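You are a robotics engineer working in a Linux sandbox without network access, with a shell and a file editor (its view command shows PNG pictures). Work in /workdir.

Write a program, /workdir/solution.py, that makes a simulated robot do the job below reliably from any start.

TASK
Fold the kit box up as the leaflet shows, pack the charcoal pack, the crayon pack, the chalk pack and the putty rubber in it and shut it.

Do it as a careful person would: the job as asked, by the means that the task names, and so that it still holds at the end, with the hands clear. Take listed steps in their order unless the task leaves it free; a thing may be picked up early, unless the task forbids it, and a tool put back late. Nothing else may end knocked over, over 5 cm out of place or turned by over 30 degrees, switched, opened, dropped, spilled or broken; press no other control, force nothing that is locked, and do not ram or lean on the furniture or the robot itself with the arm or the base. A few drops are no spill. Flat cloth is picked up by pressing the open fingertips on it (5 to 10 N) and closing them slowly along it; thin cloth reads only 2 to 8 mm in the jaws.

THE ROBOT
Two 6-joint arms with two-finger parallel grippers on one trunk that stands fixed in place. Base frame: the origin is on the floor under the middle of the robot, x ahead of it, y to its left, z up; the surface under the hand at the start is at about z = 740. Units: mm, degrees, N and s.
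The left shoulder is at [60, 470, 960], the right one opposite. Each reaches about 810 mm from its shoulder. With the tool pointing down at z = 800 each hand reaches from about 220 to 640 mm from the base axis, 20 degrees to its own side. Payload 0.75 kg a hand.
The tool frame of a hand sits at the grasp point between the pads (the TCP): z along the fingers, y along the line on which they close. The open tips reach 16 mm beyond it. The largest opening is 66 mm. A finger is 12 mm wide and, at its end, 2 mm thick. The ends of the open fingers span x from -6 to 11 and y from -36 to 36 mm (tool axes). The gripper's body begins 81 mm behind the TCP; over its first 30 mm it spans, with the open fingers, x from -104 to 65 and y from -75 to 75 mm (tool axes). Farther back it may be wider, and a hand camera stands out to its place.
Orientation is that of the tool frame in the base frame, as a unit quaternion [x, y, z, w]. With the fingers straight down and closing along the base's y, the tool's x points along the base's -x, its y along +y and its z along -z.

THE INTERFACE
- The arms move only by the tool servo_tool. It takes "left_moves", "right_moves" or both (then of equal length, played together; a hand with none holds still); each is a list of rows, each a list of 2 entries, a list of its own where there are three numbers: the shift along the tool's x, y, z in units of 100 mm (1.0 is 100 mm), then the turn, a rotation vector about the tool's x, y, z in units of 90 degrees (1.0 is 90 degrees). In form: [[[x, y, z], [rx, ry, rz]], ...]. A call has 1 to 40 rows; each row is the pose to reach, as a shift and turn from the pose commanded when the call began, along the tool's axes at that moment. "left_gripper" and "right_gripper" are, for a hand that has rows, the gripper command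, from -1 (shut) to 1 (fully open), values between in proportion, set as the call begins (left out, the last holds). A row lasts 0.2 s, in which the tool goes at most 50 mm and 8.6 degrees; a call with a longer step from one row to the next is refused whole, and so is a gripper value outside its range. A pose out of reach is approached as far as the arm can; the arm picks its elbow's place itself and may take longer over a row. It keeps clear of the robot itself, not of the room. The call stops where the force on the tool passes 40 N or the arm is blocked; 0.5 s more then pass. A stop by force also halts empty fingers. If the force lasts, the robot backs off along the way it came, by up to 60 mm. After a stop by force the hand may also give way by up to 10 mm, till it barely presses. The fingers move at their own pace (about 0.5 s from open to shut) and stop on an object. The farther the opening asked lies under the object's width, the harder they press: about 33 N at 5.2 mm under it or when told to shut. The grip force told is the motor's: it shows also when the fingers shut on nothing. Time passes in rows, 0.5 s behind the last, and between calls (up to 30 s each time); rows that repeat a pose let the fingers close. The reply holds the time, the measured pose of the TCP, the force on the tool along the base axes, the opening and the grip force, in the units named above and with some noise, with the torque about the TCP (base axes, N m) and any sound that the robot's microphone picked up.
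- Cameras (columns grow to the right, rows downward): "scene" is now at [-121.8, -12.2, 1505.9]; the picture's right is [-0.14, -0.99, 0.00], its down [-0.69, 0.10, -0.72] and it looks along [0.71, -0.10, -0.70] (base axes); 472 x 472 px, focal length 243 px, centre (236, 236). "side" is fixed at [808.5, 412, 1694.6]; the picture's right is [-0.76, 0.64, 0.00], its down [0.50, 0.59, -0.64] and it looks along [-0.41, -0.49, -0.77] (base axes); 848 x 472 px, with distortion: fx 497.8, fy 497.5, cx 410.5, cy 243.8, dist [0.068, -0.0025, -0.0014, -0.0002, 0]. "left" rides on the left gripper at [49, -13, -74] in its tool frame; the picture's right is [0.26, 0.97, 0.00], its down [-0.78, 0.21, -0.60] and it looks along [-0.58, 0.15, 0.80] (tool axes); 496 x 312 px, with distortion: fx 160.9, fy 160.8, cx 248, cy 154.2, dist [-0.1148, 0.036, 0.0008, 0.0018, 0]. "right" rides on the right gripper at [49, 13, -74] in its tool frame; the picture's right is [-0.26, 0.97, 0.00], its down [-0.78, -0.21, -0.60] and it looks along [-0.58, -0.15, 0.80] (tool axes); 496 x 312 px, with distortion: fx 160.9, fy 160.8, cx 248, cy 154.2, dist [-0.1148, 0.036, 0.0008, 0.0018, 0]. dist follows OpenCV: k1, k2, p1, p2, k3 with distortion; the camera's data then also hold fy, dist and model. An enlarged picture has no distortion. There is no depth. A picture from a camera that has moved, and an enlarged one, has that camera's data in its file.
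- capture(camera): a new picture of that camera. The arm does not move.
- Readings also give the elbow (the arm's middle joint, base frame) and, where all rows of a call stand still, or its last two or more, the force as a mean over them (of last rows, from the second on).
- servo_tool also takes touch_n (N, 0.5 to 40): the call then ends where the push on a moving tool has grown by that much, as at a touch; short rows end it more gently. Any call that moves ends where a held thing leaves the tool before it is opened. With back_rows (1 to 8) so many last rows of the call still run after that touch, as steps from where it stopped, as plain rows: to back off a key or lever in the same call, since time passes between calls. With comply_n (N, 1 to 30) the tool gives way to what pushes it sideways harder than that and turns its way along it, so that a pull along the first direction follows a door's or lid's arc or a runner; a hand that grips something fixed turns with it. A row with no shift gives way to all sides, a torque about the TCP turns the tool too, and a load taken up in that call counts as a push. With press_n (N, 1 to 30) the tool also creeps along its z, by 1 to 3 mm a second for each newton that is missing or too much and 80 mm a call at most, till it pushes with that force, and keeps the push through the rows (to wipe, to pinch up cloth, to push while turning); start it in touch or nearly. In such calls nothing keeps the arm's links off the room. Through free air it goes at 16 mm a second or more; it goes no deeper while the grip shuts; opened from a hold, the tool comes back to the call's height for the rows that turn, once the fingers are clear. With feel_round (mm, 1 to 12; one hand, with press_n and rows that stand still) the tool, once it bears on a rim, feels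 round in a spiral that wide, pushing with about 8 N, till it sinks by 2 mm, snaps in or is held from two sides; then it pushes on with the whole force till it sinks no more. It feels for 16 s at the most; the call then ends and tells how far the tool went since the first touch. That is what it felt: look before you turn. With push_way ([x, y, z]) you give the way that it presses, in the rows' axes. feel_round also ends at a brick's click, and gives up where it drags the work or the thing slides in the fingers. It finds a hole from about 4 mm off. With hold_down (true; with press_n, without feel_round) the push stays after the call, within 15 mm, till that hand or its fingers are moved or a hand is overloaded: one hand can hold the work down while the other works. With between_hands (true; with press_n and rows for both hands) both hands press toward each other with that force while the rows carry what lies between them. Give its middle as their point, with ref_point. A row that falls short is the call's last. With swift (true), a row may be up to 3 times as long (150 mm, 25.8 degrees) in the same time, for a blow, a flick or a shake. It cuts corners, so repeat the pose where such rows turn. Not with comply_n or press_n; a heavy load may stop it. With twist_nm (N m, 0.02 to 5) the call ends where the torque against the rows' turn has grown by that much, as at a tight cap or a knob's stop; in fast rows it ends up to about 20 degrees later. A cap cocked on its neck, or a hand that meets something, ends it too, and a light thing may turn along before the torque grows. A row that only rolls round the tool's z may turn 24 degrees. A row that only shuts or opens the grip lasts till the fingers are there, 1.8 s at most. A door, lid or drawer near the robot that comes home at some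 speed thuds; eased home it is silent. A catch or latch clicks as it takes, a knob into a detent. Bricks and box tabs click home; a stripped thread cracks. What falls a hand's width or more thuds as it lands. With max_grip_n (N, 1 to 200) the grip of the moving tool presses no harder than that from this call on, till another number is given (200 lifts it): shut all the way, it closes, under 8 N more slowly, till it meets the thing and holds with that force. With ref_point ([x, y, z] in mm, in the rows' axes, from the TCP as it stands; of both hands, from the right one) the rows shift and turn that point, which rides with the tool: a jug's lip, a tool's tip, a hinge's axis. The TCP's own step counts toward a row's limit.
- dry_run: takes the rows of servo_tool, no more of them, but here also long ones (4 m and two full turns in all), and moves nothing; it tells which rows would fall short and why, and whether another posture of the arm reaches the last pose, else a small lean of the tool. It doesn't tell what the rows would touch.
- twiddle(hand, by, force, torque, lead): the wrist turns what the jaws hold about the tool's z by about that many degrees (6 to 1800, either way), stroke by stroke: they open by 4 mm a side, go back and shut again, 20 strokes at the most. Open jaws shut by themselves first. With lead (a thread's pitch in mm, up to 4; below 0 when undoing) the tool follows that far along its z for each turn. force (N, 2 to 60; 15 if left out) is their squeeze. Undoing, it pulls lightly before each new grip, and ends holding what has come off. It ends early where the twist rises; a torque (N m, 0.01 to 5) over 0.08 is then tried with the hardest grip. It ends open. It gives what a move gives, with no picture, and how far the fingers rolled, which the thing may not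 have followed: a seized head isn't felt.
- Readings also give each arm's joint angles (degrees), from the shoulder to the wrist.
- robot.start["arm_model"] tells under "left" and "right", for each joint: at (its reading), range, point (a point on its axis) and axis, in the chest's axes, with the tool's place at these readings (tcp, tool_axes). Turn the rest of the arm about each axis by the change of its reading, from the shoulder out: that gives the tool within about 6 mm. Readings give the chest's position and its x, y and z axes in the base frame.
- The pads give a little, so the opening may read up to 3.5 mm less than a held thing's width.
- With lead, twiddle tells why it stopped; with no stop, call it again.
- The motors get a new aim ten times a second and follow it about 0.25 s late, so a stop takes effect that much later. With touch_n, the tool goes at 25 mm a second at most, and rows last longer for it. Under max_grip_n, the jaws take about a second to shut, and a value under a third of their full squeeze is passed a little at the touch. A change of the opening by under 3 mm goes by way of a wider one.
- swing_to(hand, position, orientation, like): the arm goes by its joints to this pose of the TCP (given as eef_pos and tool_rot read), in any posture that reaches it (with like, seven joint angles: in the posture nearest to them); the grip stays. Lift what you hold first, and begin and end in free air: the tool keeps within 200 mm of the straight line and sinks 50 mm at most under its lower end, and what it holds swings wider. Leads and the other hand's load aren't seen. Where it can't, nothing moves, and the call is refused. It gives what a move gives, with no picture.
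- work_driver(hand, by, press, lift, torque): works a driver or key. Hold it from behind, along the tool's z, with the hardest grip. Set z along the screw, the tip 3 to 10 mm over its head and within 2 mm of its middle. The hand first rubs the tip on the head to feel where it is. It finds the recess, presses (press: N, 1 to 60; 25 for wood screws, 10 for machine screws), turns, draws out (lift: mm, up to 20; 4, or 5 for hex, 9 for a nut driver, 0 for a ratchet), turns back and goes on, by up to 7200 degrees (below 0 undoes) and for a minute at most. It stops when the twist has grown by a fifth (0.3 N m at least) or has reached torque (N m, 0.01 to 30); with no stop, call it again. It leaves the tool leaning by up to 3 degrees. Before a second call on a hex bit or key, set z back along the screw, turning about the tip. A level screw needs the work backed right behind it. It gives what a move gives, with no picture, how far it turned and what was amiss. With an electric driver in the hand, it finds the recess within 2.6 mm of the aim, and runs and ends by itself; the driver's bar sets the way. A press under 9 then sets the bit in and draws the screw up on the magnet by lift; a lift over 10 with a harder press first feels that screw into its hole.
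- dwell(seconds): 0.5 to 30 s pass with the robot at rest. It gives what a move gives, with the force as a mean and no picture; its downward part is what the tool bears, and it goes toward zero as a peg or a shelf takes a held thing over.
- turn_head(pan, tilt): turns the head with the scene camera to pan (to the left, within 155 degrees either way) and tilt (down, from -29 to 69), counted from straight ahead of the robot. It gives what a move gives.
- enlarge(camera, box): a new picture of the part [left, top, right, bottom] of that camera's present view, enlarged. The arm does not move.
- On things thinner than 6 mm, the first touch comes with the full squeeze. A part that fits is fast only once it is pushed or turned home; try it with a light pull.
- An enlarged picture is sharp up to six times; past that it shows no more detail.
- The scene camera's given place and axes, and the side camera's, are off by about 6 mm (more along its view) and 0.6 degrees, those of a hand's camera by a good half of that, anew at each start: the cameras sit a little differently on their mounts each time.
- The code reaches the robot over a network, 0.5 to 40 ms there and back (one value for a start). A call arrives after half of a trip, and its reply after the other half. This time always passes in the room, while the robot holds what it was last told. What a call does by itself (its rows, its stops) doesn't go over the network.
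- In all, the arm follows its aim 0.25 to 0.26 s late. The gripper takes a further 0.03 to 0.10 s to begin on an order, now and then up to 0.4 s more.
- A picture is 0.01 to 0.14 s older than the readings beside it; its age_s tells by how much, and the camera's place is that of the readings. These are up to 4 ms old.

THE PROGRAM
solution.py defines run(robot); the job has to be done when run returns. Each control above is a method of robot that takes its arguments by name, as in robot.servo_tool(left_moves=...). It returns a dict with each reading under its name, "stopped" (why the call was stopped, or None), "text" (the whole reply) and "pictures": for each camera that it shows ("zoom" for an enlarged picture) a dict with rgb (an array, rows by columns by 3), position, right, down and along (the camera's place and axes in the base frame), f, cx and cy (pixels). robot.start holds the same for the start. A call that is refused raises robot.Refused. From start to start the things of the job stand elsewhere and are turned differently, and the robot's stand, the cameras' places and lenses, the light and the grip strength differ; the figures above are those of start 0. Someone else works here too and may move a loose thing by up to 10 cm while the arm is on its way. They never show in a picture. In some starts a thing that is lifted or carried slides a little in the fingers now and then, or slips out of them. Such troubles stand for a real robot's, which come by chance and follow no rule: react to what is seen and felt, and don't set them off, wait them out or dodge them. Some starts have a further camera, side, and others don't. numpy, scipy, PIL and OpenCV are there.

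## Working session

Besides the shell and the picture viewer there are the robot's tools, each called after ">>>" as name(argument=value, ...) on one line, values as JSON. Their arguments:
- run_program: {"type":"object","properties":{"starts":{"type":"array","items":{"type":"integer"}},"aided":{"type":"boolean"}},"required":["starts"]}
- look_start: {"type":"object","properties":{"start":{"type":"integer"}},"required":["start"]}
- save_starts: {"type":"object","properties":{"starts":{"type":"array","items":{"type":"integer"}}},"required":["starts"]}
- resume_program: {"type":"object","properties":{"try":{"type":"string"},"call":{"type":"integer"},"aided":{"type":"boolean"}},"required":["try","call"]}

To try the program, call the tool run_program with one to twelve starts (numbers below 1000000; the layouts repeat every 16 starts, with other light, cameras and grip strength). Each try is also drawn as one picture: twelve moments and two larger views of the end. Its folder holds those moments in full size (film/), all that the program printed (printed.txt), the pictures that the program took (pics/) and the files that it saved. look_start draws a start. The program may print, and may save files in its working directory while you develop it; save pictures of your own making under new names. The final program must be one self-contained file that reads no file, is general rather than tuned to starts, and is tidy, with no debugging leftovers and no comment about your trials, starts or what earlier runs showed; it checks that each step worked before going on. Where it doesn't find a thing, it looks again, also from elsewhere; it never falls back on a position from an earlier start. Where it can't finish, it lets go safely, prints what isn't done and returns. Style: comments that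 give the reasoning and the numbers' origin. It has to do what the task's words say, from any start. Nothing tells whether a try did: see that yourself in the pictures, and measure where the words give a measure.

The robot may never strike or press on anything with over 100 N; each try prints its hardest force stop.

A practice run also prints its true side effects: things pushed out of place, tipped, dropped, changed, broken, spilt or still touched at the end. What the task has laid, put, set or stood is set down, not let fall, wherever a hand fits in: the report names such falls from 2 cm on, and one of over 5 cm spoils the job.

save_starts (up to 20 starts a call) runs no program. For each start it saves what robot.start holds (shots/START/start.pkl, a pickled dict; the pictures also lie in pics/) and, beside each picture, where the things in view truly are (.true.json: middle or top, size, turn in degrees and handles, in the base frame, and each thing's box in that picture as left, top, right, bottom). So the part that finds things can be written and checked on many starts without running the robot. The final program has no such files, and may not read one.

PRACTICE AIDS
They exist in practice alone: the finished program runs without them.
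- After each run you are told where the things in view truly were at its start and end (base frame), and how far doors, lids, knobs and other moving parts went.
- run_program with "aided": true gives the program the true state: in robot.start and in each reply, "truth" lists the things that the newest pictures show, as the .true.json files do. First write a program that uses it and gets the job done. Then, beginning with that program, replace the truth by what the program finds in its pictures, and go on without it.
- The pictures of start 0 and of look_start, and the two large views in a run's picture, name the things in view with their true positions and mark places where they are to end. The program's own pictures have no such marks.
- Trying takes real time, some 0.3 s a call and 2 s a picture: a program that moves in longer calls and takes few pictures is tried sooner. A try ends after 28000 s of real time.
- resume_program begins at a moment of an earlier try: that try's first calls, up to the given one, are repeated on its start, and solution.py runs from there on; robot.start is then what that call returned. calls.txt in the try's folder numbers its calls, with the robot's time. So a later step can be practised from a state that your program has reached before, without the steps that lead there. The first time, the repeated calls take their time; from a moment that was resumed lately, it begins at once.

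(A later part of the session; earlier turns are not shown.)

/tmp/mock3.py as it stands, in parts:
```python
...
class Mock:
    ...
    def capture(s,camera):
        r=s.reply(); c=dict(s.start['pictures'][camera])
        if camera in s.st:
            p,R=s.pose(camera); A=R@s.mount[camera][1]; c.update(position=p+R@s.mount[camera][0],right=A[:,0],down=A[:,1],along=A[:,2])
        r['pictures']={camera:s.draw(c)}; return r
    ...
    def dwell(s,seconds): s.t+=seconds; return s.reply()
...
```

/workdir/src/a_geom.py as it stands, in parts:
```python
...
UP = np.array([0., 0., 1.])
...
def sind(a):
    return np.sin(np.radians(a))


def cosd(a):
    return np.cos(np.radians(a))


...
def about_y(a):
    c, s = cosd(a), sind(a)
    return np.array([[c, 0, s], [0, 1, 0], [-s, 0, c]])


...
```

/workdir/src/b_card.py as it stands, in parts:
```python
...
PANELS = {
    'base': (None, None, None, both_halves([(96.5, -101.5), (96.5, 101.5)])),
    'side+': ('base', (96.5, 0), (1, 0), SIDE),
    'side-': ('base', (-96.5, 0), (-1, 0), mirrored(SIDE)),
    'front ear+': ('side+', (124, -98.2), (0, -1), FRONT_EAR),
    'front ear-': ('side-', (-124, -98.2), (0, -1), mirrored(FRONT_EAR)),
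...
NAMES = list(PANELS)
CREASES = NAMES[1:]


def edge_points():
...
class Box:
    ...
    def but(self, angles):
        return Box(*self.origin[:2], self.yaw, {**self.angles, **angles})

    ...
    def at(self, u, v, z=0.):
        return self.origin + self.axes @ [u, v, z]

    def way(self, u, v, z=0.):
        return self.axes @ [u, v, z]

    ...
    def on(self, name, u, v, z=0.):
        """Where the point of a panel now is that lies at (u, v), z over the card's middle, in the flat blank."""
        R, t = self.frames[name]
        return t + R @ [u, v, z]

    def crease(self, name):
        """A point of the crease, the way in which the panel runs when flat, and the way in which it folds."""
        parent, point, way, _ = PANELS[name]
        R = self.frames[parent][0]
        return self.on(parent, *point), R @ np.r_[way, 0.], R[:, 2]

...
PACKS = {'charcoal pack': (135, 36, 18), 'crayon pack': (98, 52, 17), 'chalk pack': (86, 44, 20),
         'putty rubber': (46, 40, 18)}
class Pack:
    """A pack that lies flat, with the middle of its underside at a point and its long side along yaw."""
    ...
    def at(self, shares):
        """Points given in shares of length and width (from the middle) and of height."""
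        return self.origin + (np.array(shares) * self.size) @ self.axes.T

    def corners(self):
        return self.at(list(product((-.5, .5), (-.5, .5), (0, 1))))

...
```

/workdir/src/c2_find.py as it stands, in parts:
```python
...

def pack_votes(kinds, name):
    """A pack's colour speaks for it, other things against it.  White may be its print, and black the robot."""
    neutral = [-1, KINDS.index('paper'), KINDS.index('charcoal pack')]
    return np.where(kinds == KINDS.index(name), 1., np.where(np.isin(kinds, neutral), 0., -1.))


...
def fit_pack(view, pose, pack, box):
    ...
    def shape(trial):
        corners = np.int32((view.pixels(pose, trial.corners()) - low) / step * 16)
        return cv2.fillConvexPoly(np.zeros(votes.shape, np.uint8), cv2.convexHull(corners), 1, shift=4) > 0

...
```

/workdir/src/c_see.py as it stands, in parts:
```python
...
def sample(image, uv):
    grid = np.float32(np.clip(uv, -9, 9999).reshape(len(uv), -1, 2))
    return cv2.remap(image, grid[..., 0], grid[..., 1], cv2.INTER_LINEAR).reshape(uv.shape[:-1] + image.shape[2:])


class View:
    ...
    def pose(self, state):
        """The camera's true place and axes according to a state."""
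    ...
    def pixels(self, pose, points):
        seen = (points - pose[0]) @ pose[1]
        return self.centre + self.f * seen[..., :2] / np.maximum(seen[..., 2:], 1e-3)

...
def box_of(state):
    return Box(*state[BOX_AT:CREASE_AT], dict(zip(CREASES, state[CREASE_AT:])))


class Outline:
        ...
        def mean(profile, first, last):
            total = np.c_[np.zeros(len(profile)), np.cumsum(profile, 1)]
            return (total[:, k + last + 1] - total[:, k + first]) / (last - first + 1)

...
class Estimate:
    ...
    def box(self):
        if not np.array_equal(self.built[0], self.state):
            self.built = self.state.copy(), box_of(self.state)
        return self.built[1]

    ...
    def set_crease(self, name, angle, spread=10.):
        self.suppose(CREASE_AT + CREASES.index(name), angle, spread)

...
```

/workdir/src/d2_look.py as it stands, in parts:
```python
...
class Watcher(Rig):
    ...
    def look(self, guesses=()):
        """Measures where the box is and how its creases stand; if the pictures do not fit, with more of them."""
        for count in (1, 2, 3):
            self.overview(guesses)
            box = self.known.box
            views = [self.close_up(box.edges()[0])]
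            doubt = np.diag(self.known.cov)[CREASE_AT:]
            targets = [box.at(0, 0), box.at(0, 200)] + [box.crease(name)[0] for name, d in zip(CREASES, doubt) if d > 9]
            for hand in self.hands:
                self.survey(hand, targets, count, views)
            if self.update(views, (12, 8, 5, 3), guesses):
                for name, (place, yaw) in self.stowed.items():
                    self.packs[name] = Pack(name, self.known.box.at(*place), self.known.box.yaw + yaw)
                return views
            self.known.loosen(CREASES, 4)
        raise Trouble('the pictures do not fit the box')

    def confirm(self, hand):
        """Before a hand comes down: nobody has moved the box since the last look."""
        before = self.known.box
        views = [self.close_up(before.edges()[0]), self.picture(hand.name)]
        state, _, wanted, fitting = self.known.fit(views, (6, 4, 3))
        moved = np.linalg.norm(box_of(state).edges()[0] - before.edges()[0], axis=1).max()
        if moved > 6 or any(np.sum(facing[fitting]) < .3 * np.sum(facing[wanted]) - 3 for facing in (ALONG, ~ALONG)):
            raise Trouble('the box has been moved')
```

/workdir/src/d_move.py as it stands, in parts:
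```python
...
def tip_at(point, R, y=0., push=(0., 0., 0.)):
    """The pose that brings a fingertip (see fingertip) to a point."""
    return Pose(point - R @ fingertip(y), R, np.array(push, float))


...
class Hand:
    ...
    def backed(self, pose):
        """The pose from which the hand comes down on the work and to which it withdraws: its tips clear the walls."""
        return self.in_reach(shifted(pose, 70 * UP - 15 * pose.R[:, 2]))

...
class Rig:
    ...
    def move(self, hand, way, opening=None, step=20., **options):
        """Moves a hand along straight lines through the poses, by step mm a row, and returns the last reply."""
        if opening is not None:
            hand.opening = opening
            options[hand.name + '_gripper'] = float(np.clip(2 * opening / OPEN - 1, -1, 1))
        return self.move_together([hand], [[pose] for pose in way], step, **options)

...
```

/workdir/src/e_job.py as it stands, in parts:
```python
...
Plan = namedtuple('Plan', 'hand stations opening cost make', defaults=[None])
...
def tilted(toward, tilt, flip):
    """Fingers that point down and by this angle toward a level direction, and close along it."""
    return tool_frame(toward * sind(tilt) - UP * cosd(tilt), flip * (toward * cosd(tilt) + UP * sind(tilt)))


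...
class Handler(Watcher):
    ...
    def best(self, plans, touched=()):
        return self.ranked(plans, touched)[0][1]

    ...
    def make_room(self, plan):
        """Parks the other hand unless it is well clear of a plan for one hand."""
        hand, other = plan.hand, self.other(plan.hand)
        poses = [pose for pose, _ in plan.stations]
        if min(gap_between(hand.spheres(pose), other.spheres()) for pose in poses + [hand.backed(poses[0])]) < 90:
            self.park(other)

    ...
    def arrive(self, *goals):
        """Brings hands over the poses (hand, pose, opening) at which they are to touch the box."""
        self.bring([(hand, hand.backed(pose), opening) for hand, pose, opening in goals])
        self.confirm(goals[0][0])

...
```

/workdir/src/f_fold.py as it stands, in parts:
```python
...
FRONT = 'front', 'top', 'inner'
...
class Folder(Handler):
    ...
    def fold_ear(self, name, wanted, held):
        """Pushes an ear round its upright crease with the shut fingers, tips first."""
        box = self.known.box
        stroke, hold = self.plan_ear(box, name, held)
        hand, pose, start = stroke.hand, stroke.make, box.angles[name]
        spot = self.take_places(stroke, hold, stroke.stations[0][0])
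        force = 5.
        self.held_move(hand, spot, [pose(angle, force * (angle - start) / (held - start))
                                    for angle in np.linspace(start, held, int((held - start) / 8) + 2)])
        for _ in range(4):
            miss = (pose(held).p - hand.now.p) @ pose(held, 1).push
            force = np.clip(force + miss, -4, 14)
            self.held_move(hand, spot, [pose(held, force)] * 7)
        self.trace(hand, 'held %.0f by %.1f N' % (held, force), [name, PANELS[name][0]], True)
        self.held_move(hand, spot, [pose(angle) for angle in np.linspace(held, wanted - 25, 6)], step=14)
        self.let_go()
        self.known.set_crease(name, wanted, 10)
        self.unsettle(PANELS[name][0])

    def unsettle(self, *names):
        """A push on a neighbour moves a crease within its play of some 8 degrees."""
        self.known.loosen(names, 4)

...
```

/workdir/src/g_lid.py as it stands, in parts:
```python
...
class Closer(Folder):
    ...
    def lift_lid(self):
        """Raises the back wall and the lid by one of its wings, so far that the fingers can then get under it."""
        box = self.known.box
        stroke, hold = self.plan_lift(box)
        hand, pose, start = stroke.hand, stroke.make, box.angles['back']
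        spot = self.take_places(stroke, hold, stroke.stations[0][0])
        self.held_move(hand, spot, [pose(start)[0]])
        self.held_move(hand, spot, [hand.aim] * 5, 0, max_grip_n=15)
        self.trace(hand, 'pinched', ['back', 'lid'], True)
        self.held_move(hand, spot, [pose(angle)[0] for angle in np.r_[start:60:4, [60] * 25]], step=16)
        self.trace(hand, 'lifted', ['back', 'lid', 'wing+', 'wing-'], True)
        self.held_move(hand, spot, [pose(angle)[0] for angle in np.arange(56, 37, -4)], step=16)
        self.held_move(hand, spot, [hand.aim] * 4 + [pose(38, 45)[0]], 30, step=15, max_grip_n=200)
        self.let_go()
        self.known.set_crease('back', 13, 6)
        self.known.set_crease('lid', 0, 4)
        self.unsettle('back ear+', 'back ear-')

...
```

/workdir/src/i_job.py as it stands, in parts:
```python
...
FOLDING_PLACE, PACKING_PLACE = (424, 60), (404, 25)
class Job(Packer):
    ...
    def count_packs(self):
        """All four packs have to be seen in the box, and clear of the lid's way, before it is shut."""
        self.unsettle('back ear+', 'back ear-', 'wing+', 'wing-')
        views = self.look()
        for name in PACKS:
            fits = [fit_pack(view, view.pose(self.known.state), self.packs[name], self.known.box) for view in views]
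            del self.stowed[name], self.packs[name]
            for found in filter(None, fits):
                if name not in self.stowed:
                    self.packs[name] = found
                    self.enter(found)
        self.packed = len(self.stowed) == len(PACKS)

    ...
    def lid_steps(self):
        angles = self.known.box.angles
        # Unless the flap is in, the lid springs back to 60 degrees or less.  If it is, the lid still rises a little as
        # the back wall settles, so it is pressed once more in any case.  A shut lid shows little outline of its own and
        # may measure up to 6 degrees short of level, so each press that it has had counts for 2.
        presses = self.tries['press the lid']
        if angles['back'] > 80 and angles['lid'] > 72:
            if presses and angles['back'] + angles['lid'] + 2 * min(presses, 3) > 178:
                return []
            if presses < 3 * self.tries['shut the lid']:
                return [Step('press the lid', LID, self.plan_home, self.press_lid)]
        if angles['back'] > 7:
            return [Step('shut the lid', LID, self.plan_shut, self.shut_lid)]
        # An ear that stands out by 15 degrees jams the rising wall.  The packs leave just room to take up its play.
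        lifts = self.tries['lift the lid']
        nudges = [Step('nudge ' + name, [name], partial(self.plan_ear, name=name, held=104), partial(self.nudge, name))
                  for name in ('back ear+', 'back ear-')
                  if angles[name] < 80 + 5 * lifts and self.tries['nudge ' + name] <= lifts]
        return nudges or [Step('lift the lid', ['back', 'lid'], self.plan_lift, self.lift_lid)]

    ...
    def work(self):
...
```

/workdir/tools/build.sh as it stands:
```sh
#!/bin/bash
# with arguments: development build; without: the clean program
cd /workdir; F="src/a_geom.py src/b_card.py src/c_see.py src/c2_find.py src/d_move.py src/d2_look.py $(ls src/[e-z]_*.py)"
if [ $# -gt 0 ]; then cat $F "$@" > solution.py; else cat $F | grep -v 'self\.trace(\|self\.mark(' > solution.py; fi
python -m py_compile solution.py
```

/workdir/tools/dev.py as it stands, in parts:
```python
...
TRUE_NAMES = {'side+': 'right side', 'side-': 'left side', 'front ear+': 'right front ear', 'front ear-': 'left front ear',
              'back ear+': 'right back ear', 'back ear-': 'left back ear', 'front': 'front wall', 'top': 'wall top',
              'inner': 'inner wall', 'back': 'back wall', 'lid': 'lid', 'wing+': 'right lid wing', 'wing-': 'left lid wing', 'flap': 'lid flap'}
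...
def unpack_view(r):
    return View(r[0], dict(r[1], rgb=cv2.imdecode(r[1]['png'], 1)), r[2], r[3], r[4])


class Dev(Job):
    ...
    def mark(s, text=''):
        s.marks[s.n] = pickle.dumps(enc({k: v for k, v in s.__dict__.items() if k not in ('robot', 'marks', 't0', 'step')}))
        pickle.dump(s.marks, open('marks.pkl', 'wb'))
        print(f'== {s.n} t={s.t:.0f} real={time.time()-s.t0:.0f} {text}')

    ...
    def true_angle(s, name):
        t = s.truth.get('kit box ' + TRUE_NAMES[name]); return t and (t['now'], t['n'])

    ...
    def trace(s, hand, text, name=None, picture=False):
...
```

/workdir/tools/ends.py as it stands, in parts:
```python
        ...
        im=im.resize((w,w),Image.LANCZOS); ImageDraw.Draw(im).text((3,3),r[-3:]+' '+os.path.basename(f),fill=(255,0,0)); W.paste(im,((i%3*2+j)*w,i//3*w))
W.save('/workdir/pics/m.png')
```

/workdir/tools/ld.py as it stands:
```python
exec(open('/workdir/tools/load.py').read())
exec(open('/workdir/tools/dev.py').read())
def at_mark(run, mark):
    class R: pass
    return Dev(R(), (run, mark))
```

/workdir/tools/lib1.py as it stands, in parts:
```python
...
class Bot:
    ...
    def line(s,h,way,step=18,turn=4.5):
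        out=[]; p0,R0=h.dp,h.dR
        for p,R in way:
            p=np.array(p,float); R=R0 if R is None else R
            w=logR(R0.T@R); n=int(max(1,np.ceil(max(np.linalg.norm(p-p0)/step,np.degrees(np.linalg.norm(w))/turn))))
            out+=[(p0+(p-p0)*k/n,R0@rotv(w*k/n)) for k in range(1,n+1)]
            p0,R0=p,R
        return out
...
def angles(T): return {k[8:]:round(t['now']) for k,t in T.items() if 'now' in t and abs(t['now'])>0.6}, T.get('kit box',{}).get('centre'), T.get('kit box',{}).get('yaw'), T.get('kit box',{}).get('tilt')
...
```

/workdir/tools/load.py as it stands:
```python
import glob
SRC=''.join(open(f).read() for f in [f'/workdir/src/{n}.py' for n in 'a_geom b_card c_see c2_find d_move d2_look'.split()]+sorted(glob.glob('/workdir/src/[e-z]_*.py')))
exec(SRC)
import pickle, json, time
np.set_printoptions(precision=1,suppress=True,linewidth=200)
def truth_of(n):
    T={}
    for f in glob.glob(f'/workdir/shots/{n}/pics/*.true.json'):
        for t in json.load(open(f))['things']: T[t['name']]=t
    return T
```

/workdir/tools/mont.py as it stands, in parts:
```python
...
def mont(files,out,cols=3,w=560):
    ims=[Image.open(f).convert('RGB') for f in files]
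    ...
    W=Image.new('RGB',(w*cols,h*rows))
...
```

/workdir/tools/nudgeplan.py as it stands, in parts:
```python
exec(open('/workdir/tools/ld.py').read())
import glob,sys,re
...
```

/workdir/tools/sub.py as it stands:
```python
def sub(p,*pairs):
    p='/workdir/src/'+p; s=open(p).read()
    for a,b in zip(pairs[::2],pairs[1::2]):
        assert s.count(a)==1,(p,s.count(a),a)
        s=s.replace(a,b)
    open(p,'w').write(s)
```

```bash
cd /workdir && for r in 078_start435 078_start437 078_start440 078_start442 078_start448 079_start451; do echo $r; python - <<EOF
import pickle,glob
for f in sorted(glob.glob('runs/$r/look*.pkl'))[-10:]:
    d=pickle.load(open(f,'rb')); T=d['truth']
    print('  ',d['n'],*['%s %.0f%s'%(k,T['kit box '+k]['now'],'' if T['kit box '+k]['n']>=d['first']-2 else '?') for k in ('right lid wing','left lid wing','right back ear','left back ear','back wall','lid')],sep=' | ')
EOF
grep "^== " runs/$r/trace.txt | tail -8 | cut -c4- | awk '{printf "%s %s %s %s; ",$1,$4,$5,$6$7} END {print ""}'; done
```

```text
078_start435
   | 579 | right lid wing 98 | left lid wing 0 | right back ear 84 | left back ear 84 | back wall -0 | lid 0
   | 602 | right lid wing 98 | left lid wing 0 | right back ear 84 | left back ear 84 | back wall 0 | lid -0
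   | 631 | right lid wing 98 | left lid wing 8 | right back ear 84 | left back ear 84 | back wall -0 | lid 0
   | 654 | right lid wing 98 | left lid wing 90 | right back ear 84 | left back ear 84 | back wall -0 | lid 0
   | 672 | right lid wing 98 | left lid wing 90 | right back ear 84 | left back ear 83 | back wall 0 | lid -0
   | 737 | right lid wing 98 | left lid wing 90 | right back ear 84 | left back ear 83 | back wall 0 | lid -0
   | 760 | right lid wing 85? | left lid wing 90 | right back ear 85 | left back ear 83 | back wall -0 | lid 0
   | 783 | right lid wing 85? | left lid wing 89 | right back ear 85 | left back ear 84 | back wall 0 | lid -0
   | 807 | right lid wing 85 | left lid wing 90 | right back ear 85 | left back ear 84 | back wall 12 | lid -4
   | 854 | right lid wing 88 | left lid wing 90 | right back ear 90 | left back ear 89 | back wall 88 | lid 91
700 pack the crayonpack; 715 pack the charcoalpack; 729 count the packs; 737 nudge back ear+; 760 nudge back ear-; 783 lift the lid; 807 shut the lid; 856 end  ; 
078_start437
   | 737 | right lid wing 97 | left lid wing 102? | right back ear 86 | left back ear 85 | back wall -0 | lid 0
   | 755 | right lid wing 96 | left lid wing 102 | right back ear 86 | left back ear 85 | back wall 0 | lid -0
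   | 820 | right lid wing 96 | left lid wing 102 | right back ear 86 | left back ear 84 | back wall 0 | lid -0
   | 843 | right lid wing 96 | left lid wing 102? | right back ear 86 | left back ear 84 | back wall 0 | lid -0
   | 866 | right lid wing 91 | left lid wing 102 | right back ear 87 | left back ear 84 | back wall 0 | lid -0
   | 889 | right lid wing 91 | left lid wing 89 | right back ear 87 | left back ear 86 | back wall -0 | lid 0
   | 912 | right lid wing 97 | left lid wing 89 | right back ear 87 | left back ear 86 | back wall 12 | lid -3
   | 955 | right lid wing 96 | left lid wing 89 | right back ear 87 | left back ear 88? | back wall 50 | lid 45
   | 982 | right lid wing 96 | left lid wing 89 | right back ear 87 | left back ear 87 | back wall 49 | lid 43
   | 995 | right lid wing 96 | left lid wing 89 | right back ear 87 | left back ear 87 | back wall 45 | lid 41
820 pack the charcoalpack; 834 count the packs; 843 nudge back ear+; 866 nudge back ear-; 889 lift the lid; 912 shut the lid; 955 shut the lidagain; 997 end  ; 
078_start440
   | 1231 | right lid wing 83 | left lid wing 91 | right back ear 87 | left back ear 86 | back wall 30 | lid 36
   | 1244 | right lid wing 83? | left lid wing 91 | right back ear 87 | left back ear 86 | back wall 31 | lid 36
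   | 1257 | right lid wing 83 | left lid wing 91 | right back ear 87 | left back ear 86 | back wall 32 | lid 42
   | 1274 | right lid wing 83 | left lid wing 91 | right back ear 88 | left back ear 87 | back wall 47 | lid 46
   | 1287 | right lid wing 83 | left lid wing 91 | right back ear 88 | left back ear 87 | back wall 47 | lid 46
   | 1300 | right lid wing 79 | left lid wing 91 | right back ear 87 | left back ear 85 | back wall 26 | lid 34
   | 1317 | right lid wing 79 | left lid wing 91 | right back ear 87 | left back ear 85 | back wall 26 | lid 59
   | 1334 | right lid wing 79 | left lid wing 91 | right back ear 87 | left back ear 85 | back wall 27 | lid 41
   | 1347 | right lid wing 79 | left lid wing 91 | right back ear 87 | left back ear 85 | back wall 33 | lid 47
   | 1364 | right lid wing 79 | left lid wing 91 | right back ear 87 | left back ear 85 | back wall 31 | lid 44
839 nudge back ear+; 862 nudge back ear-; 885 lift the lid; 909 shut the lid; 952 shut the lidagain; 992 shut the lidagain; 1032 shut the lidagain; 1370 end  ; 
078_start442
   | 1192 | right lid wing 98 | left lid wing 81 | right back ear 87 | left back ear 86 | back wall 29 | lid 16
   | 1206 | right lid wing 98 | left lid wing 81 | right back ear 87 | left back ear 86 | back wall 29 | lid 16
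   | 1219 | right lid wing 98 | left lid wing 81 | right back ear 87 | left back ear 86 | back wall 29 | lid 16
   | 1236 | right lid wing 98 | left lid wing 81 | right back ear 87 | left back ear 86 | back wall 29 | lid 16
   | 1250 | right lid wing 98? | left lid wing 81? | right back ear 87 | left back ear 86 | back wall 29 | lid 16?
   | 1263 | right lid wing 98 | left lid wing 81 | right back ear 87 | left back ear 86 | back wall 29 | lid 16
   | 1280 | right lid wing 98 | left lid wing 81 | right back ear 87 | left back ear 86 | back wall 29 | lid 16
   | 1296 | right lid wing 98 | left lid wing 81 | right back ear 87 | left back ear 86 | back wall 29 | lid 16
   | 1309 | right lid wing 98 | left lid wing 81 | right back ear 87 | left back ear 86 | back wall 29 | lid 16
   | 1326 | right lid wing 98 | left lid wing 81 | right back ear 87 | left back ear 86 | back wall 29 | lid 16
772 count the packs; 780 pack the chalkpack; 795 count the packs; 803 nudge back ear+; 826 nudge back ear-; 849 lift the lid; 873 shut the lid; 1333 end  ; 
078_start448
   | 1255 | right lid wing 92 | left lid wing 88 | right back ear 87 | left back ear 84 | back wall 2 | lid 35
   | 1268 | right lid wing 92 | left lid wing 88? | right back ear 87 | left back ear 84 | back wall 2 | lid 35?
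   | 1281 | right lid wing 92 | left lid wing 88 | right back ear 87 | left back ear 84 | back wall 2 | lid 39
   | 1298 | right lid wing 92 | left lid wing 88 | right back ear 87 | left back ear 84 | back wall 1 | lid 29
   | 1315 | right lid wing 92? | left lid wing 88? | right back ear 87 | left back ear 84 | back wall 1 | lid 29?
   | 1328 | right lid wing 92 | left lid wing 88 | right back ear 87 | left back ear 84 | back wall 1 | lid 29
   | 1345 | right lid wing 92 | left lid wing 88 | right back ear 87 | left back ear 84 | back wall 1 | lid 29
   | 1358 | right lid wing 92 | left lid wing 88? | right back ear 87 | left back ear 84 | back wall 1 | lid 29
   | 1371 | right lid wing 92 | left lid wing 88? | right back ear 87 | left back ear 84 | back wall 1 | lid 29
   | 1388 | right lid wing 92? | left lid wing 88 | right back ear 87 | left back ear 84 | back wall 1 | lid 29
935 nudge back ear-; 958 lift the lid; 982 shut the lid; 1055 shut the lidagain; 1095 shut the lidagain; 1112 shut the lidagain; 1153 shut the lidagain; 1395 end  ; 
079_start451
   | 722 | right lid wing 102 | left lid wing 7 | right back ear 83 | left back ear 85 | back wall -0 | lid 0
   | 745 | right lid wing 102 | left lid wing 44 | right back ear 83 | left back ear 85 | back wall 0 | lid -0
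   | 768 | right lid wing 102 | left lid wing 99 | right back ear 83 | left back ear 85 | back wall -0 | lid 0
   | 786 | right lid wing 102 | left lid wing 99 | right back ear 83 | left back ear 85 | back wall -0 | lid 0
   | 851 | right lid wing 102 | left lid wing 99 | right back ear 83 | left back ear 85 | back wall 0 | lid -0
   | 874 | right lid wing 86 | left lid wing 99 | right back ear 84 | left back ear 85 | back wall 0 | lid -0
   | 897 | right lid wing 86 | left lid wing 88 | right back ear 84 | left back ear 86 | back wall 0 | lid -0
   | 921 | right lid wing 86 | left lid wing 99 | right back ear 84 | left back ear 86 | back wall 12 | lid -3
   | 961 | right lid wing 88 | left lid wing 99 | right back ear 87 | left back ear 87 | back wall 49 | lid 42
   | 997 | right lid wing 88 | left lid wing 98 | right back ear 89 | left back ear 90 | back wall 87 | lid 90
829 pack the charcoalpack; 843 count the packs; 851 nudge back ear+; 874 nudge back ear-; 897 lift the lid; 921 shut the lid; 961 shut the lid; 999 end  ; 
```

```bash
cd /workdir && export OMP_NUM_THREADS=1 OPENBLAS_NUM_THREADS=1 && cat > tools/ears2.py <<'EOF'
exec(open('/workdir/tools/ld.py').read())
import glob,sys
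cv2.setNumThreads(1)
data=[]
for run in sys.argv[1:]:
    for f in sorted(glob.glob(run+'/look*.pkl'))[-40:]:
        d=pickle.load(open(f,'rb'))
        b=box_of(d['after'])
        if not d['ok'] or b.angles['front']<85 or b.angles['back']>20 or b.angles['flap']<50 or abs(b.angles['lid'])>20: continue
        T=d['truth']; tb=T['kit box']['centre']
        packed=all(np.linalg.norm(np.subtract(T[p]['centre'][:2],tb[:2]))<110 for p in PACKS if p in T)
        data.append((run[-12:],d['n'],d['views'][0],d['after'],{c:T.get('kit box '+TRUE_NAMES[c],{}).get('now',np.nan) for c in ('back ear+','back ear-')},packed))
pickle.dump(data,open('/tmp/eardata.pkl','wb')); print(len(data),sum(x[-1] for x in data))
ims=[]
for x in [x for x in data if x[-1]][::5][:18]:
    v=unpack_view(x[2]); b=box_of(x[3]); p=v.pixels(v.pose(x[3]),b.at(0,98,30)[None])[0].astype(int)
    im=v.rgb[p[1]-110:p[1]+110,p[0]-50:p[0]+50]; ims.append(cv2.resize(im,(200,440),interpolation=cv2.INTER_CUBIC)); print(v.size,v.f,end=';')
ims+= [ims[0]*0]*(18-len(ims))
cv2.imwrite('pics/m.png',np.vstack([np.hstack(ims[:9]),np.hstack(ims[9:])])[...,::-1])
EOF
python tools/ears2.py runs/080_* runs/079_* runs/078_* runs/077_*
```

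```text
406 117
[472 472] 772.9;[472 472] 790.7;[472 472] 780.5;[472 472] 775.8;[472 472] 781.9;[472 472] 788.7;[472 472] 784.4;[472 472] 776.1;[472 472] 772.6;[472 472] 790.2;[472 472] 770.7;[472 472] 807.9;[472 472] 790.6;[472 472] 790.0;[472 472] 800.6;[472 472] 784.2;[472 472] 798.1;[472 472] 759.6;
```

View /workdir/pics/m.png

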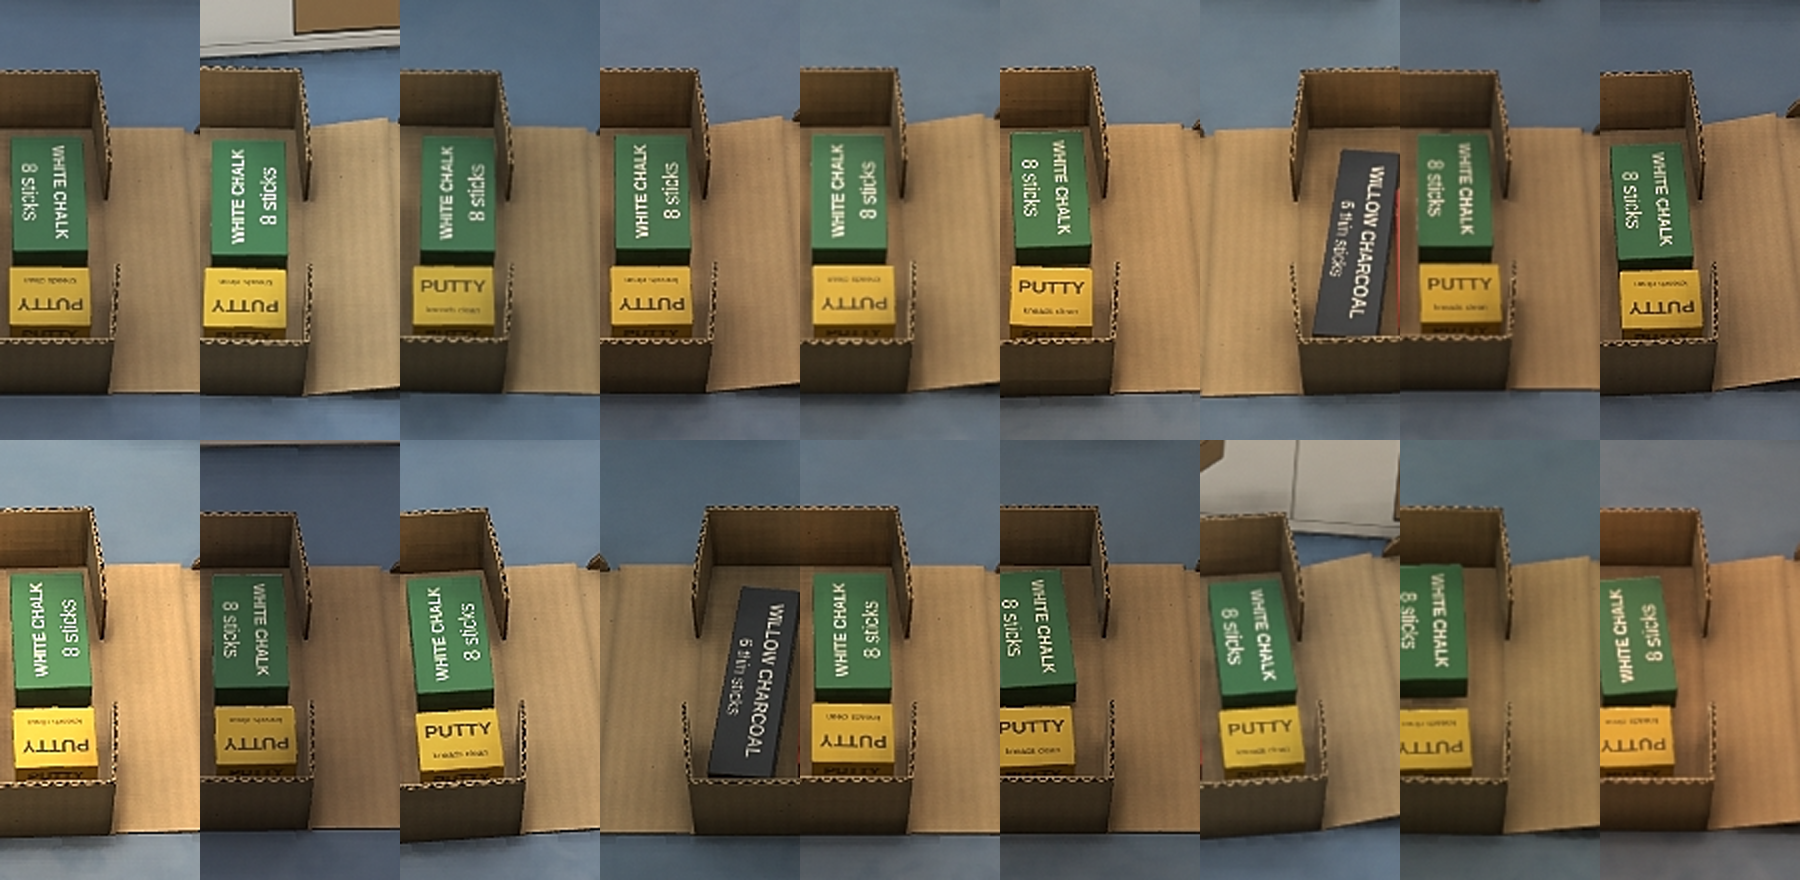

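```bash
cd /workdir && export OMP_NUM_THREADS=1 OPENBLAS_NUM_THREADS=1 && cat > tools/ears3.py <<'EOF'
exec(open('/workdir/tools/ld.py').read())
cv2.setNumThreads(1)
data=pickle.load(open('/tmp/eardata.pkl','rb'))
ANG=np.arange(60,101)
def profile(view,pose,box,name):
    sign=np.sign(PANELS[name][1][0])
    flat=np.linspace((sign*147,132),(sign*137,156),25)
    return np.array([sample(view.colours, view.pixels(pose, np.array([b.on(name,u,v) for u,v in flat])))[...,2].mean() for a in ANG for b in [box.but({name:a})]])
P=[]
for run,n,pv,state,true,packed in data:
    v=unpack_view(pv); b=box_of(state); pose=v.pose(state)
    for c in true: P.append((run,n,b.crease(c)[0][0]<b.origin[0],packed,true[c],b.angles[c],b.angles['back'],profile(v,pose,b,c)))
pickle.dump(P,open('/tmp/earprof.pkl','wb'))
im=np.full((900,1600,3),255,np.uint8)
for run,n,near,packed,t,e,back,p in P:
    if packed and t==t:
        pts=np.c_[(ANG-t+25)*18+800*near, 150-(p-p[:6].mean())*600]
        cv2.polylines(im,[np.int32(pts)],False,(200,0,0) if back<4 else (0,0,200),1)
for k in (0,1):
    for d in range(-20,16,5): cv2.line(im,((d+25)*18+800*k,0),((d+25)*18+800*k,899),(0,160,0) if d==0 else (200,200,200))
cv2.imwrite('pics/m.png',im)
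EOF
time python tools/ears3.py
```

```text
real	0m17.182s
user	0m16.592s
sys	0m0.552s
```

View /workdir/pics/m.png

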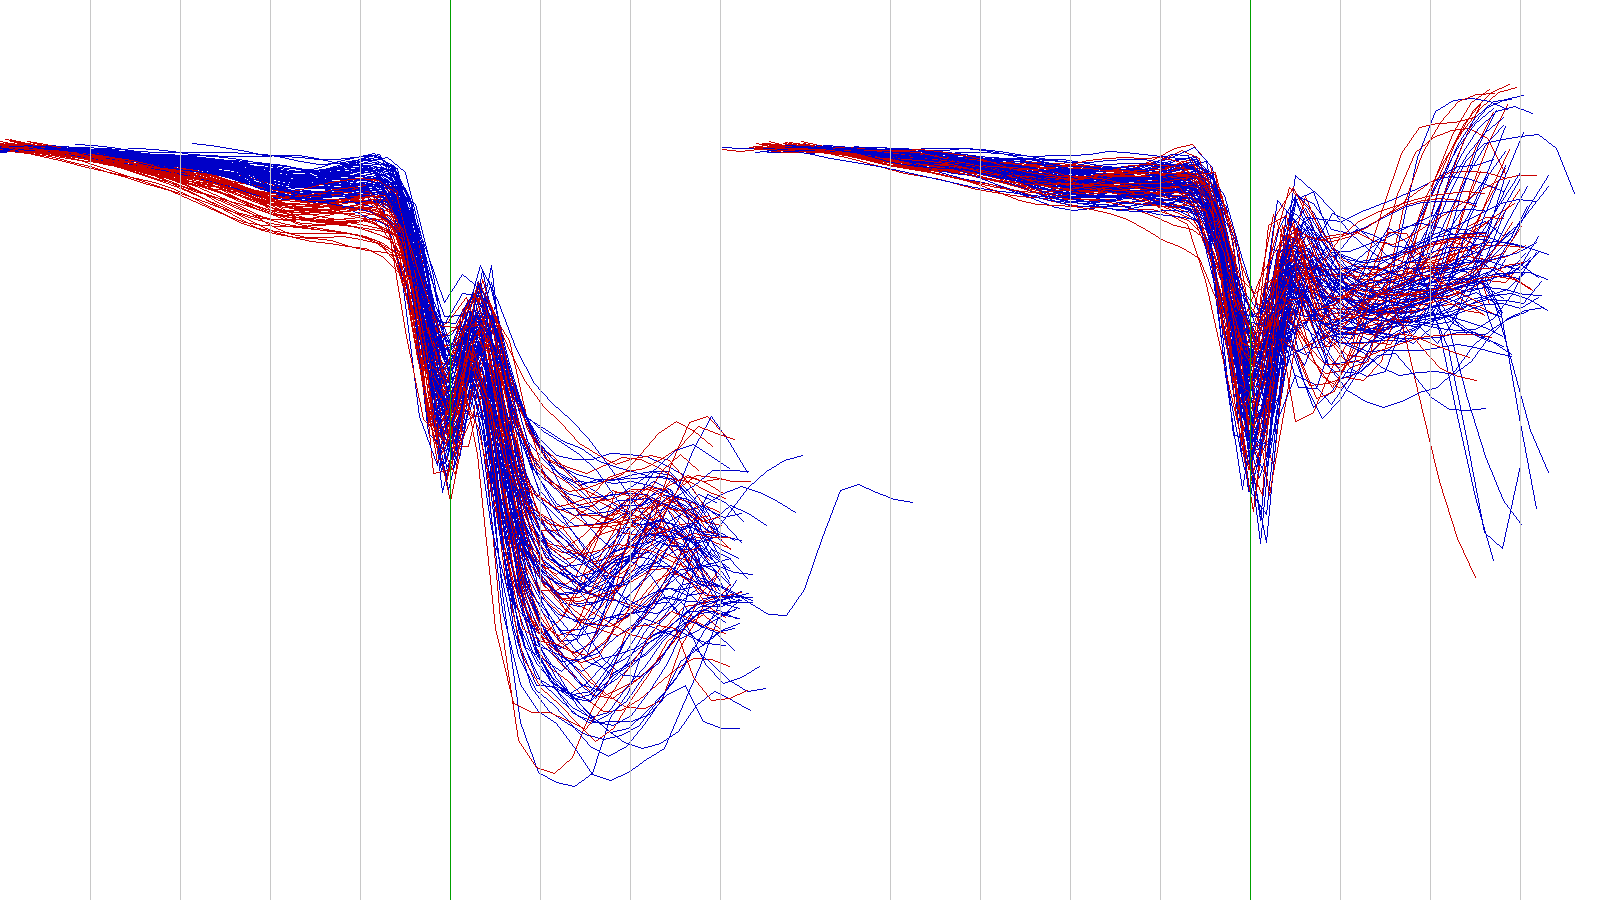

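```bash
cd /workdir && export OMP_NUM_THREADS=1 OPENBLAS_NUM_THREADS=1 && python - <<'EOF'
import pickle,numpy as np
P=pickle.load(open('/tmp/earprof.pkl','rb')); ANG=np.arange(60,101)
for k,th in ((2,.08),(2,.1),(3,.1),(3,.12)):
    for near in (0,1):
        e=[]
        for run,n,nr,packed,t,est,back,p in P:
            if nr==near and t==t:
                d=np.nonzero(p[:-k]-p[k:]>th)[0]
                e.append(ANG[d[0]+k]-t if len(d) else np.nan)
        e=np.array(e); print(k,th,near,len(e),'none',np.isnan(e).sum(),np.nanmean(e).round(2),np.nanstd(e).round(2),np.nanmin(e).round(1),np.nanmax(e).round(1))
t=np.array([x[4] for x in P if x[3] and x[6]<4]); print(np.sort(t)[:25].round(1))
print(sorted({(x[0],round(x[4])) for x in P if x[3] and x[6]<4 and x[4]<83.2}))
EOF
```

```text
2 0.08 0 406 none 0 -1.67 1.05 -12.8 4.3
2 0.08 1 406 none 0 -1.68 1.48 -10.9 0.2
2 0.1 0 406 none 0 -1.38 1.06 -11.7 4.3
2 0.1 1 406 none 3 -1.49 1.22 -8.2 0.3
3 0.1 0 406 none 0 -1.53 1.07 -12.8 4.3
3 0.1 1 406 none 0 -1.57 1.55 -12.9 0.3
3 0.12 0 406 none 0 -1.31 1.15 -11.8 5.1
3 0.12 1 406 none 0 -1.44 1.42 -9.9 0.3
[74.3 80.4 80.8 82.  82.4 82.5 82.8 83.2 83.2 83.2 83.2 83.3 83.4 83.4
 83.4 83.4 83.4 83.4 83.5 83.5 83.5 83.5 83.7 83.7 83.8]
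[('077_start419', 82), ('077_start424', 74), ('077_start424', 81), ('077_start425', 80), ('079_start450', 82), ('079_start451', 83), ('079_start456', 82)]
```

```bash
cd /workdir && export OMP_NUM_THREADS=1 OPENBLAS_NUM_THREADS=1 && python - <<'EOF'
import pickle,numpy as np
P=pickle.load(open('/tmp/earprof.pkl','rb')); ANG=np.arange(60,101)
np.set_printoptions(precision=2,suppress=True,linewidth=220)
E=[]
for run,n,nr,packed,t,est,back,p in P:
    d=np.nonzero(p[:-2]-p[2:]>.1)[0]; a=ANG[d[0]+2]+1.5 if len(d) else np.nan
    if not abs(a-t)<2.2 or t<82.6 and packed: print(run,n,'near' if nr else 'far',packed,'true %.1f est %.0f back %.0f'%(t,est,back),a)
    if packed and back<4: E.append(a-t)
print(len(E),np.nanmean(E),np.nanstd(E),np.nanmin(E),np.nanmax(E))
EOF
for r in 077_start419 077_start424 077_start425; do grep "^== " runs/$r/trace.txt | tail -7 | cut -c4- | awk '{printf "%s %s %s %s; ",$1,$4,$5,$6$7} END {print ""}'; done
```

```text
080_start461 662 near False true 83.9 est 87 back -0 81.5
080_start461 684 near False true 83.9 est 87 back -0 81.5
080_start462 601 near False true 86.5 est 91 back -0 80.5
080_start462 623 near False true 86.5 est 91 back -0 80.5
080_start462 646 near False true 86.5 est 91 back -0 80.5
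080_start463 711 near False true 86.7 est 90 back -0 82.5
080_start463 733 near False true 86.6 est 90 back -0 83.5
080_start463 756 near False true 86.6 est 90 back -0 83.5
080_start474 641 near False true 85.0 est 87 back -0 82.5
079_start450 780 far True true 82.4 est 84 back -0 82.5
079_start454 833 near False true 86.4 est 88 back -0 83.5
079_start456 829 near True true 82.0 est 91 back -0 82.5
079_start459 684 near False true 84.5 est 89 back -0 80.5
079_start459 706 near False true 84.5 est 89 back -0 80.5
079_start459 729 near False true 84.5 est 89 back -0 80.5
078_start433 659 near False true 84.3 est 91 back -0 80.5
078_start433 681 near False true 84.3 est 91 back -0 80.5
078_start433 705 near False true 84.3 est 91 back -0 81.5
078_start438 651 near False true 84.9 est 88 back -0 nan
078_start438 651 far False true 85.7 est 89 back -0 75.5
078_start438 713 far False true 85.5 est 89 back -0 90.5
078_start438 736 far False true 85.5 est 88 back -0 90.5
078_start446 620 far False true 86.2 est 87 back -0 91.5
078_start446 643 far False true 86.1 est 88 back -0 91.5
078_start446 729 far False true 85.9 est 88 back -0 91.5
077_start419 827 far True true 82.5 est 86 back 0 82.5
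077_start420 768 near False true 89.5 est 85 back 0 84.5
077_start422 572 near False true 85.9 est 90 back -0 nan
077_start422 572 far False true 87.1 est 89 back -0 80.5
077_start424 768 far True true 74.3 est 86 back 0 73.5
077_start424 791 far True true 80.8 est 86 back 3 80.5
077_start425 1043 far True true 80.4 est 86 back -0 80.5
077_start428 616 near False true 86.2 est 89 back -0 79.5
077_start428 638 near False true 86.2 est 89 back -0 79.5
077_start428 661 near False true 86.2 est 89 back -0 79.5
077_start431 659 near False true 86.3 est 88 back -0 nan
077_start431 659 far False true 84.8 est 85 back -0 90.5
077_start431 722 far False true 84.7 est 86 back -0 90.5
146 0.17945205479452028 0.5396495321634879 -1.2000000000000028 1.7000000000000028
776 pack the puttyrubber; 790 pack the crayonpack; 805 pack the charcoalpack; 819 count the packs; 827 lift the lid; 850 shut the lid; 895 end  ; 
931 shut the lid; 973 shut the lid; 989 shut the lid; 1031 shut the lid; 1052 shut the lid; 1070 shut the lid; 1105 end  ; 
990 pack the crayonpack; 1004 pack the chalkpack; 1019 pack the puttyrubber; 1035 count the packs; 1043 lift the lid; 1067 shut the lid; 1112 end  ; 
```

```bash
cd /workdir && exec 2>&1; python - <<'EOF'
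import glob,os,json
exec(open('/workdir/tools/sub.py').read())
sub('c2_find.py',
"        corners = np.int32((view.pixels(pose, trial.corners()) - low) / step * 16)\n",
"        corners = np.int32(np.clip((view.pixels(pose, trial.corners()) - low) / step, -999, 999) * 16)\n",
"def pack_votes(kinds, name):",
'''def ear_angle(view, pose, box, name):
    """The angle of a back ear, which has little outline against the table, from its cut edge; None if that is not seen.

    Coming from outside over the plain back wall, the edge is the first dark step, half the card's thickness early.
    """
    angles, edge = np.arange(60, 101), np.linspace((147, 132), (137, 156), 25) * [np.sign(PANELS[name][1][0]), 1]
    points = np.array([[trial.on(name, *point) for point in edge] for trial in (box.but({name: a}) for a in angles)])
    light = sample(view.colours, view.pixels(pose, points))[..., 2].mean(1)
    return next(iter(angles[2:][light[:-2] - light[2:] > .1] + 1.5), None)


def pack_votes(kinds, name):''')
sub('d2_look.py',
"""                    self.packs[name] = Pack(name, self.known.box.at(*place), self.known.box.yaw + yaw)
                return views
""",
"""                    self.packs[name] = Pack(name, self.known.box.at(*place), self.known.box.yaw + yaw)
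                self.note_ears(views[0])
                return views
""",
"    def confirm(self, hand):",
'''    def note_ears(self, view):
        """From the packing on, and while the back wall is low, the scene camera looks along the back ears."""
        box = self.known.box
        for name in BACK_EARS:
            if self.stowed and box.angles['back'] < 20 and box.angles[name] > 70:
                angle = ear_angle(view, view.pose(self.known.state), box, name)
                self.known.set_crease(name, angle or box.angles[name], 1)

    def confirm(self, hand):''')
sub('b_card.py',"CREASES = NAMES[1:]\n","CREASES = NAMES[1:]\nBACK_EARS = 'back ear+', 'back ear-'\n")
sub('g_lid.py',"self.unsettle('back ear+', 'back ear-')","self.unsettle(*BACK_EARS)")
sub('i_job.py',"self.unsettle('back ear+', 'back ear-', 'wing+', 'wing-')","self.unsettle(*BACK_EARS, 'wing+', 'wing-')",
"An ear that stands out by 15 degrees","An ear that stands out by 10 degrees",
"""                  for name in ('back ear+', 'back ear-')
                  if angles[name] < 80 + 5 * lifts and self.tries['nudge ' + name] <= lifts]""",
"""                  for name in BACK_EARS if angles[name] < 82 + 3 * lifts and self.tries['nudge ' + name] <= lifts]""")
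EOF
python - <<'EOF'
import glob,os,re
fs=[]
for run,calls in (('079_start451',(863,886)),('078_start437',(855,878)),('078_start442',(815,838))):
    lines=open(f'/workdir/runs/{run}/calls.txt').read().split('\n')
    z=sorted(glob.glob(f'/workdir/runs/{run}/pics/*_zoom.png'),key=lambda p:int(os.path.basename(p).split('_')[0]))
    en=[int(l.split()[0]) for l in lines if 'enlarge' in l]
    print(len(z),len(en))
    fs+=[z[en.index(c)] for c in calls]
os.system('python /workdir/tools/mont.py 3 620 '+' '.join(fs))
EOF
```

```text
135 135
131 131
149 149
```

View /workdir/pics/m.png

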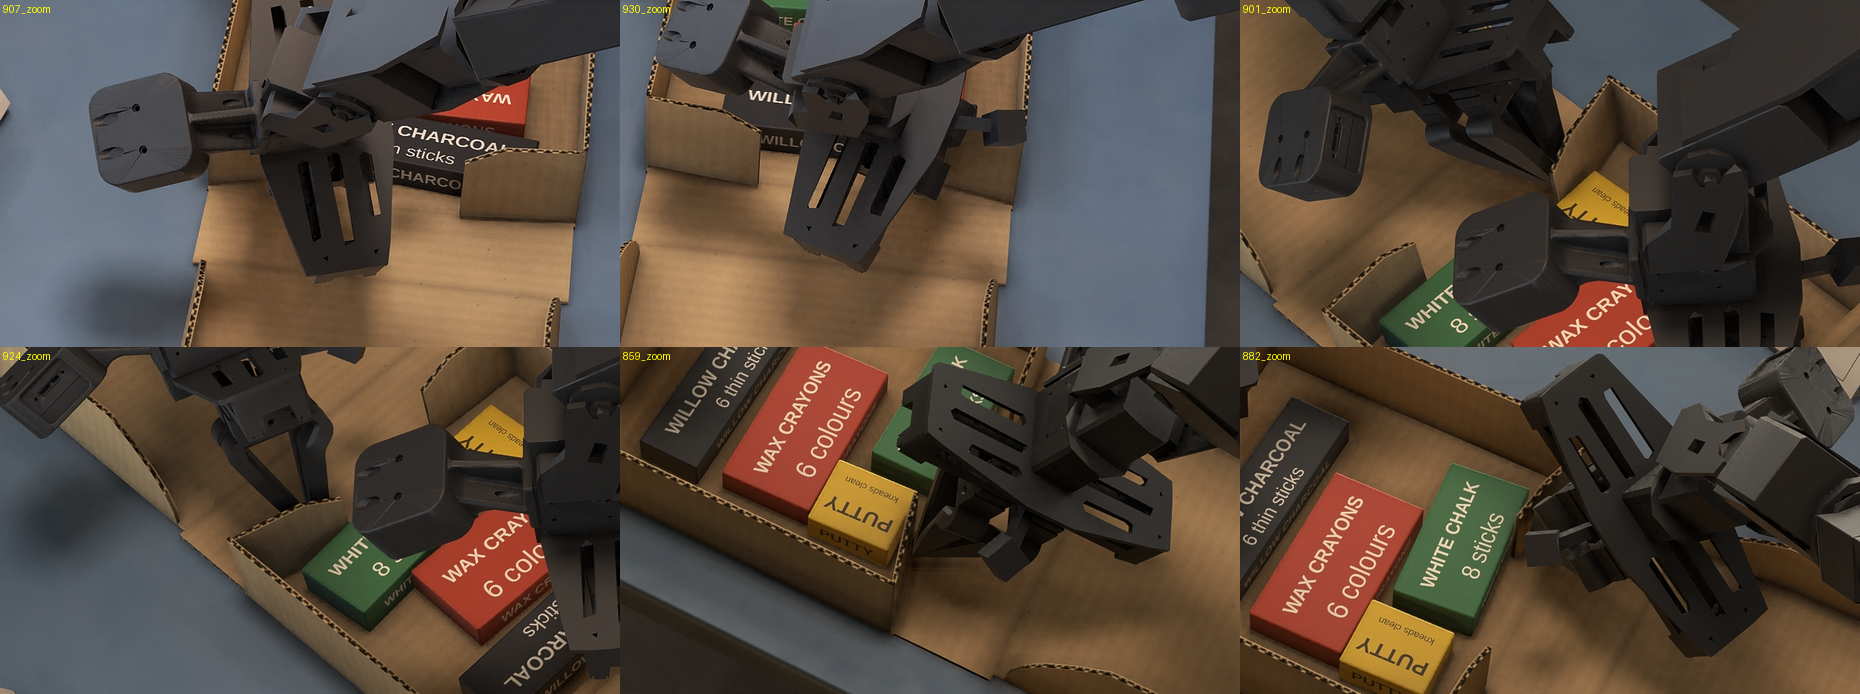

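```bash
cd /workdir && python - <<'EOF'
exec(open('/workdir/tools/sub.py').read())
sub('f_fold.py',"np.linspace(held, wanted - 25, 6)], step=14)","np.linspace(held, max(wanted - 25, start), 6)], step=14)")
EOF
cat > tools/x2.py <<'EOF'
class Test(Dev):
    def advance(s):
        return s.tries['shut the lid'] < 3 and super().advance()

    def count_packs(s):
        if not s.tries['ex push']:
            s.tries['ex push'] = 1
            s.look()
            box = s.known.box
            for name, to in (('back ear+', 72), ('back ear-', 72)):
                hinge, out, inward = box.crease(name)
                def pose(a, R):
                    e, n = out * cosd(a) + inward * sind(a), inward * cosd(a) - out * sind(a)
                    return tip_at(hinge + 10 * UP + 48 * e + 7 * n, R)
                plan = s.best([Plan(h, [(pose(a, R), box) for a in (100, to)], 0, abs(l)) for h in s.hands for f in (1, -1) for l in (0, 10, -10)
                               for R in [tilted(box.way(0, 1), 0, f) @ about_y(l)]], NAMES + list(PACKS))
                h, (a, b) = plan.hand, [p for p, _ in plan.stations]
                s.make_room(plan); s.arrive((h, a, 0)); s.move(h, [a]); s.move(h, [b] * 4, step=5)
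                s.trace(h, 'pushed', [name], True)
                s.move(h, [a, h.backed(a)])
        super().count_packs()

    def note_ears(s, view):
        super().note_ears(view)
        print('   ears', *['%s %.1f/%s' % (k, s.known.box.angles[k], s.true_angle(k)) for k in (*BACK_EARS, 'wing+', 'wing-')])


@quiet
def run(robot):
    class R:
        Refused = robot.Refused
        def __getattr__(s, k): return getattr(robot, k)
    r = R(); r.start = dict(robot.dwell(seconds=.5))
    r.start['pictures'] = {c: robot.capture(camera=c)['pictures'][c] for c in ('left', 'right')}
    d = Test(r)
    for k in CREASES: d.known.set_crease(k, {'wing+': 96, 'wing-': 102, 'flap': 79, 'back': 0, 'lid': 0, 'back ear+': 85, 'back ear-': 85}.get(k, 90), .5)
    d.front_home = d.placed = d.pressed = True; d.clicks = 2; d.home = PACKING_PLACE
    d.folded = {k for k in CREASES if k not in (*FRONT, 'back', 'lid')}
    d.known.locked = [*FRONT, 'side+', 'side-', 'front ear+', 'front ear-']
    d.work(); d.mark('end')
EOF
tools/build.sh tools/dev.py tools/x2.py
```

```text
(no output)
```

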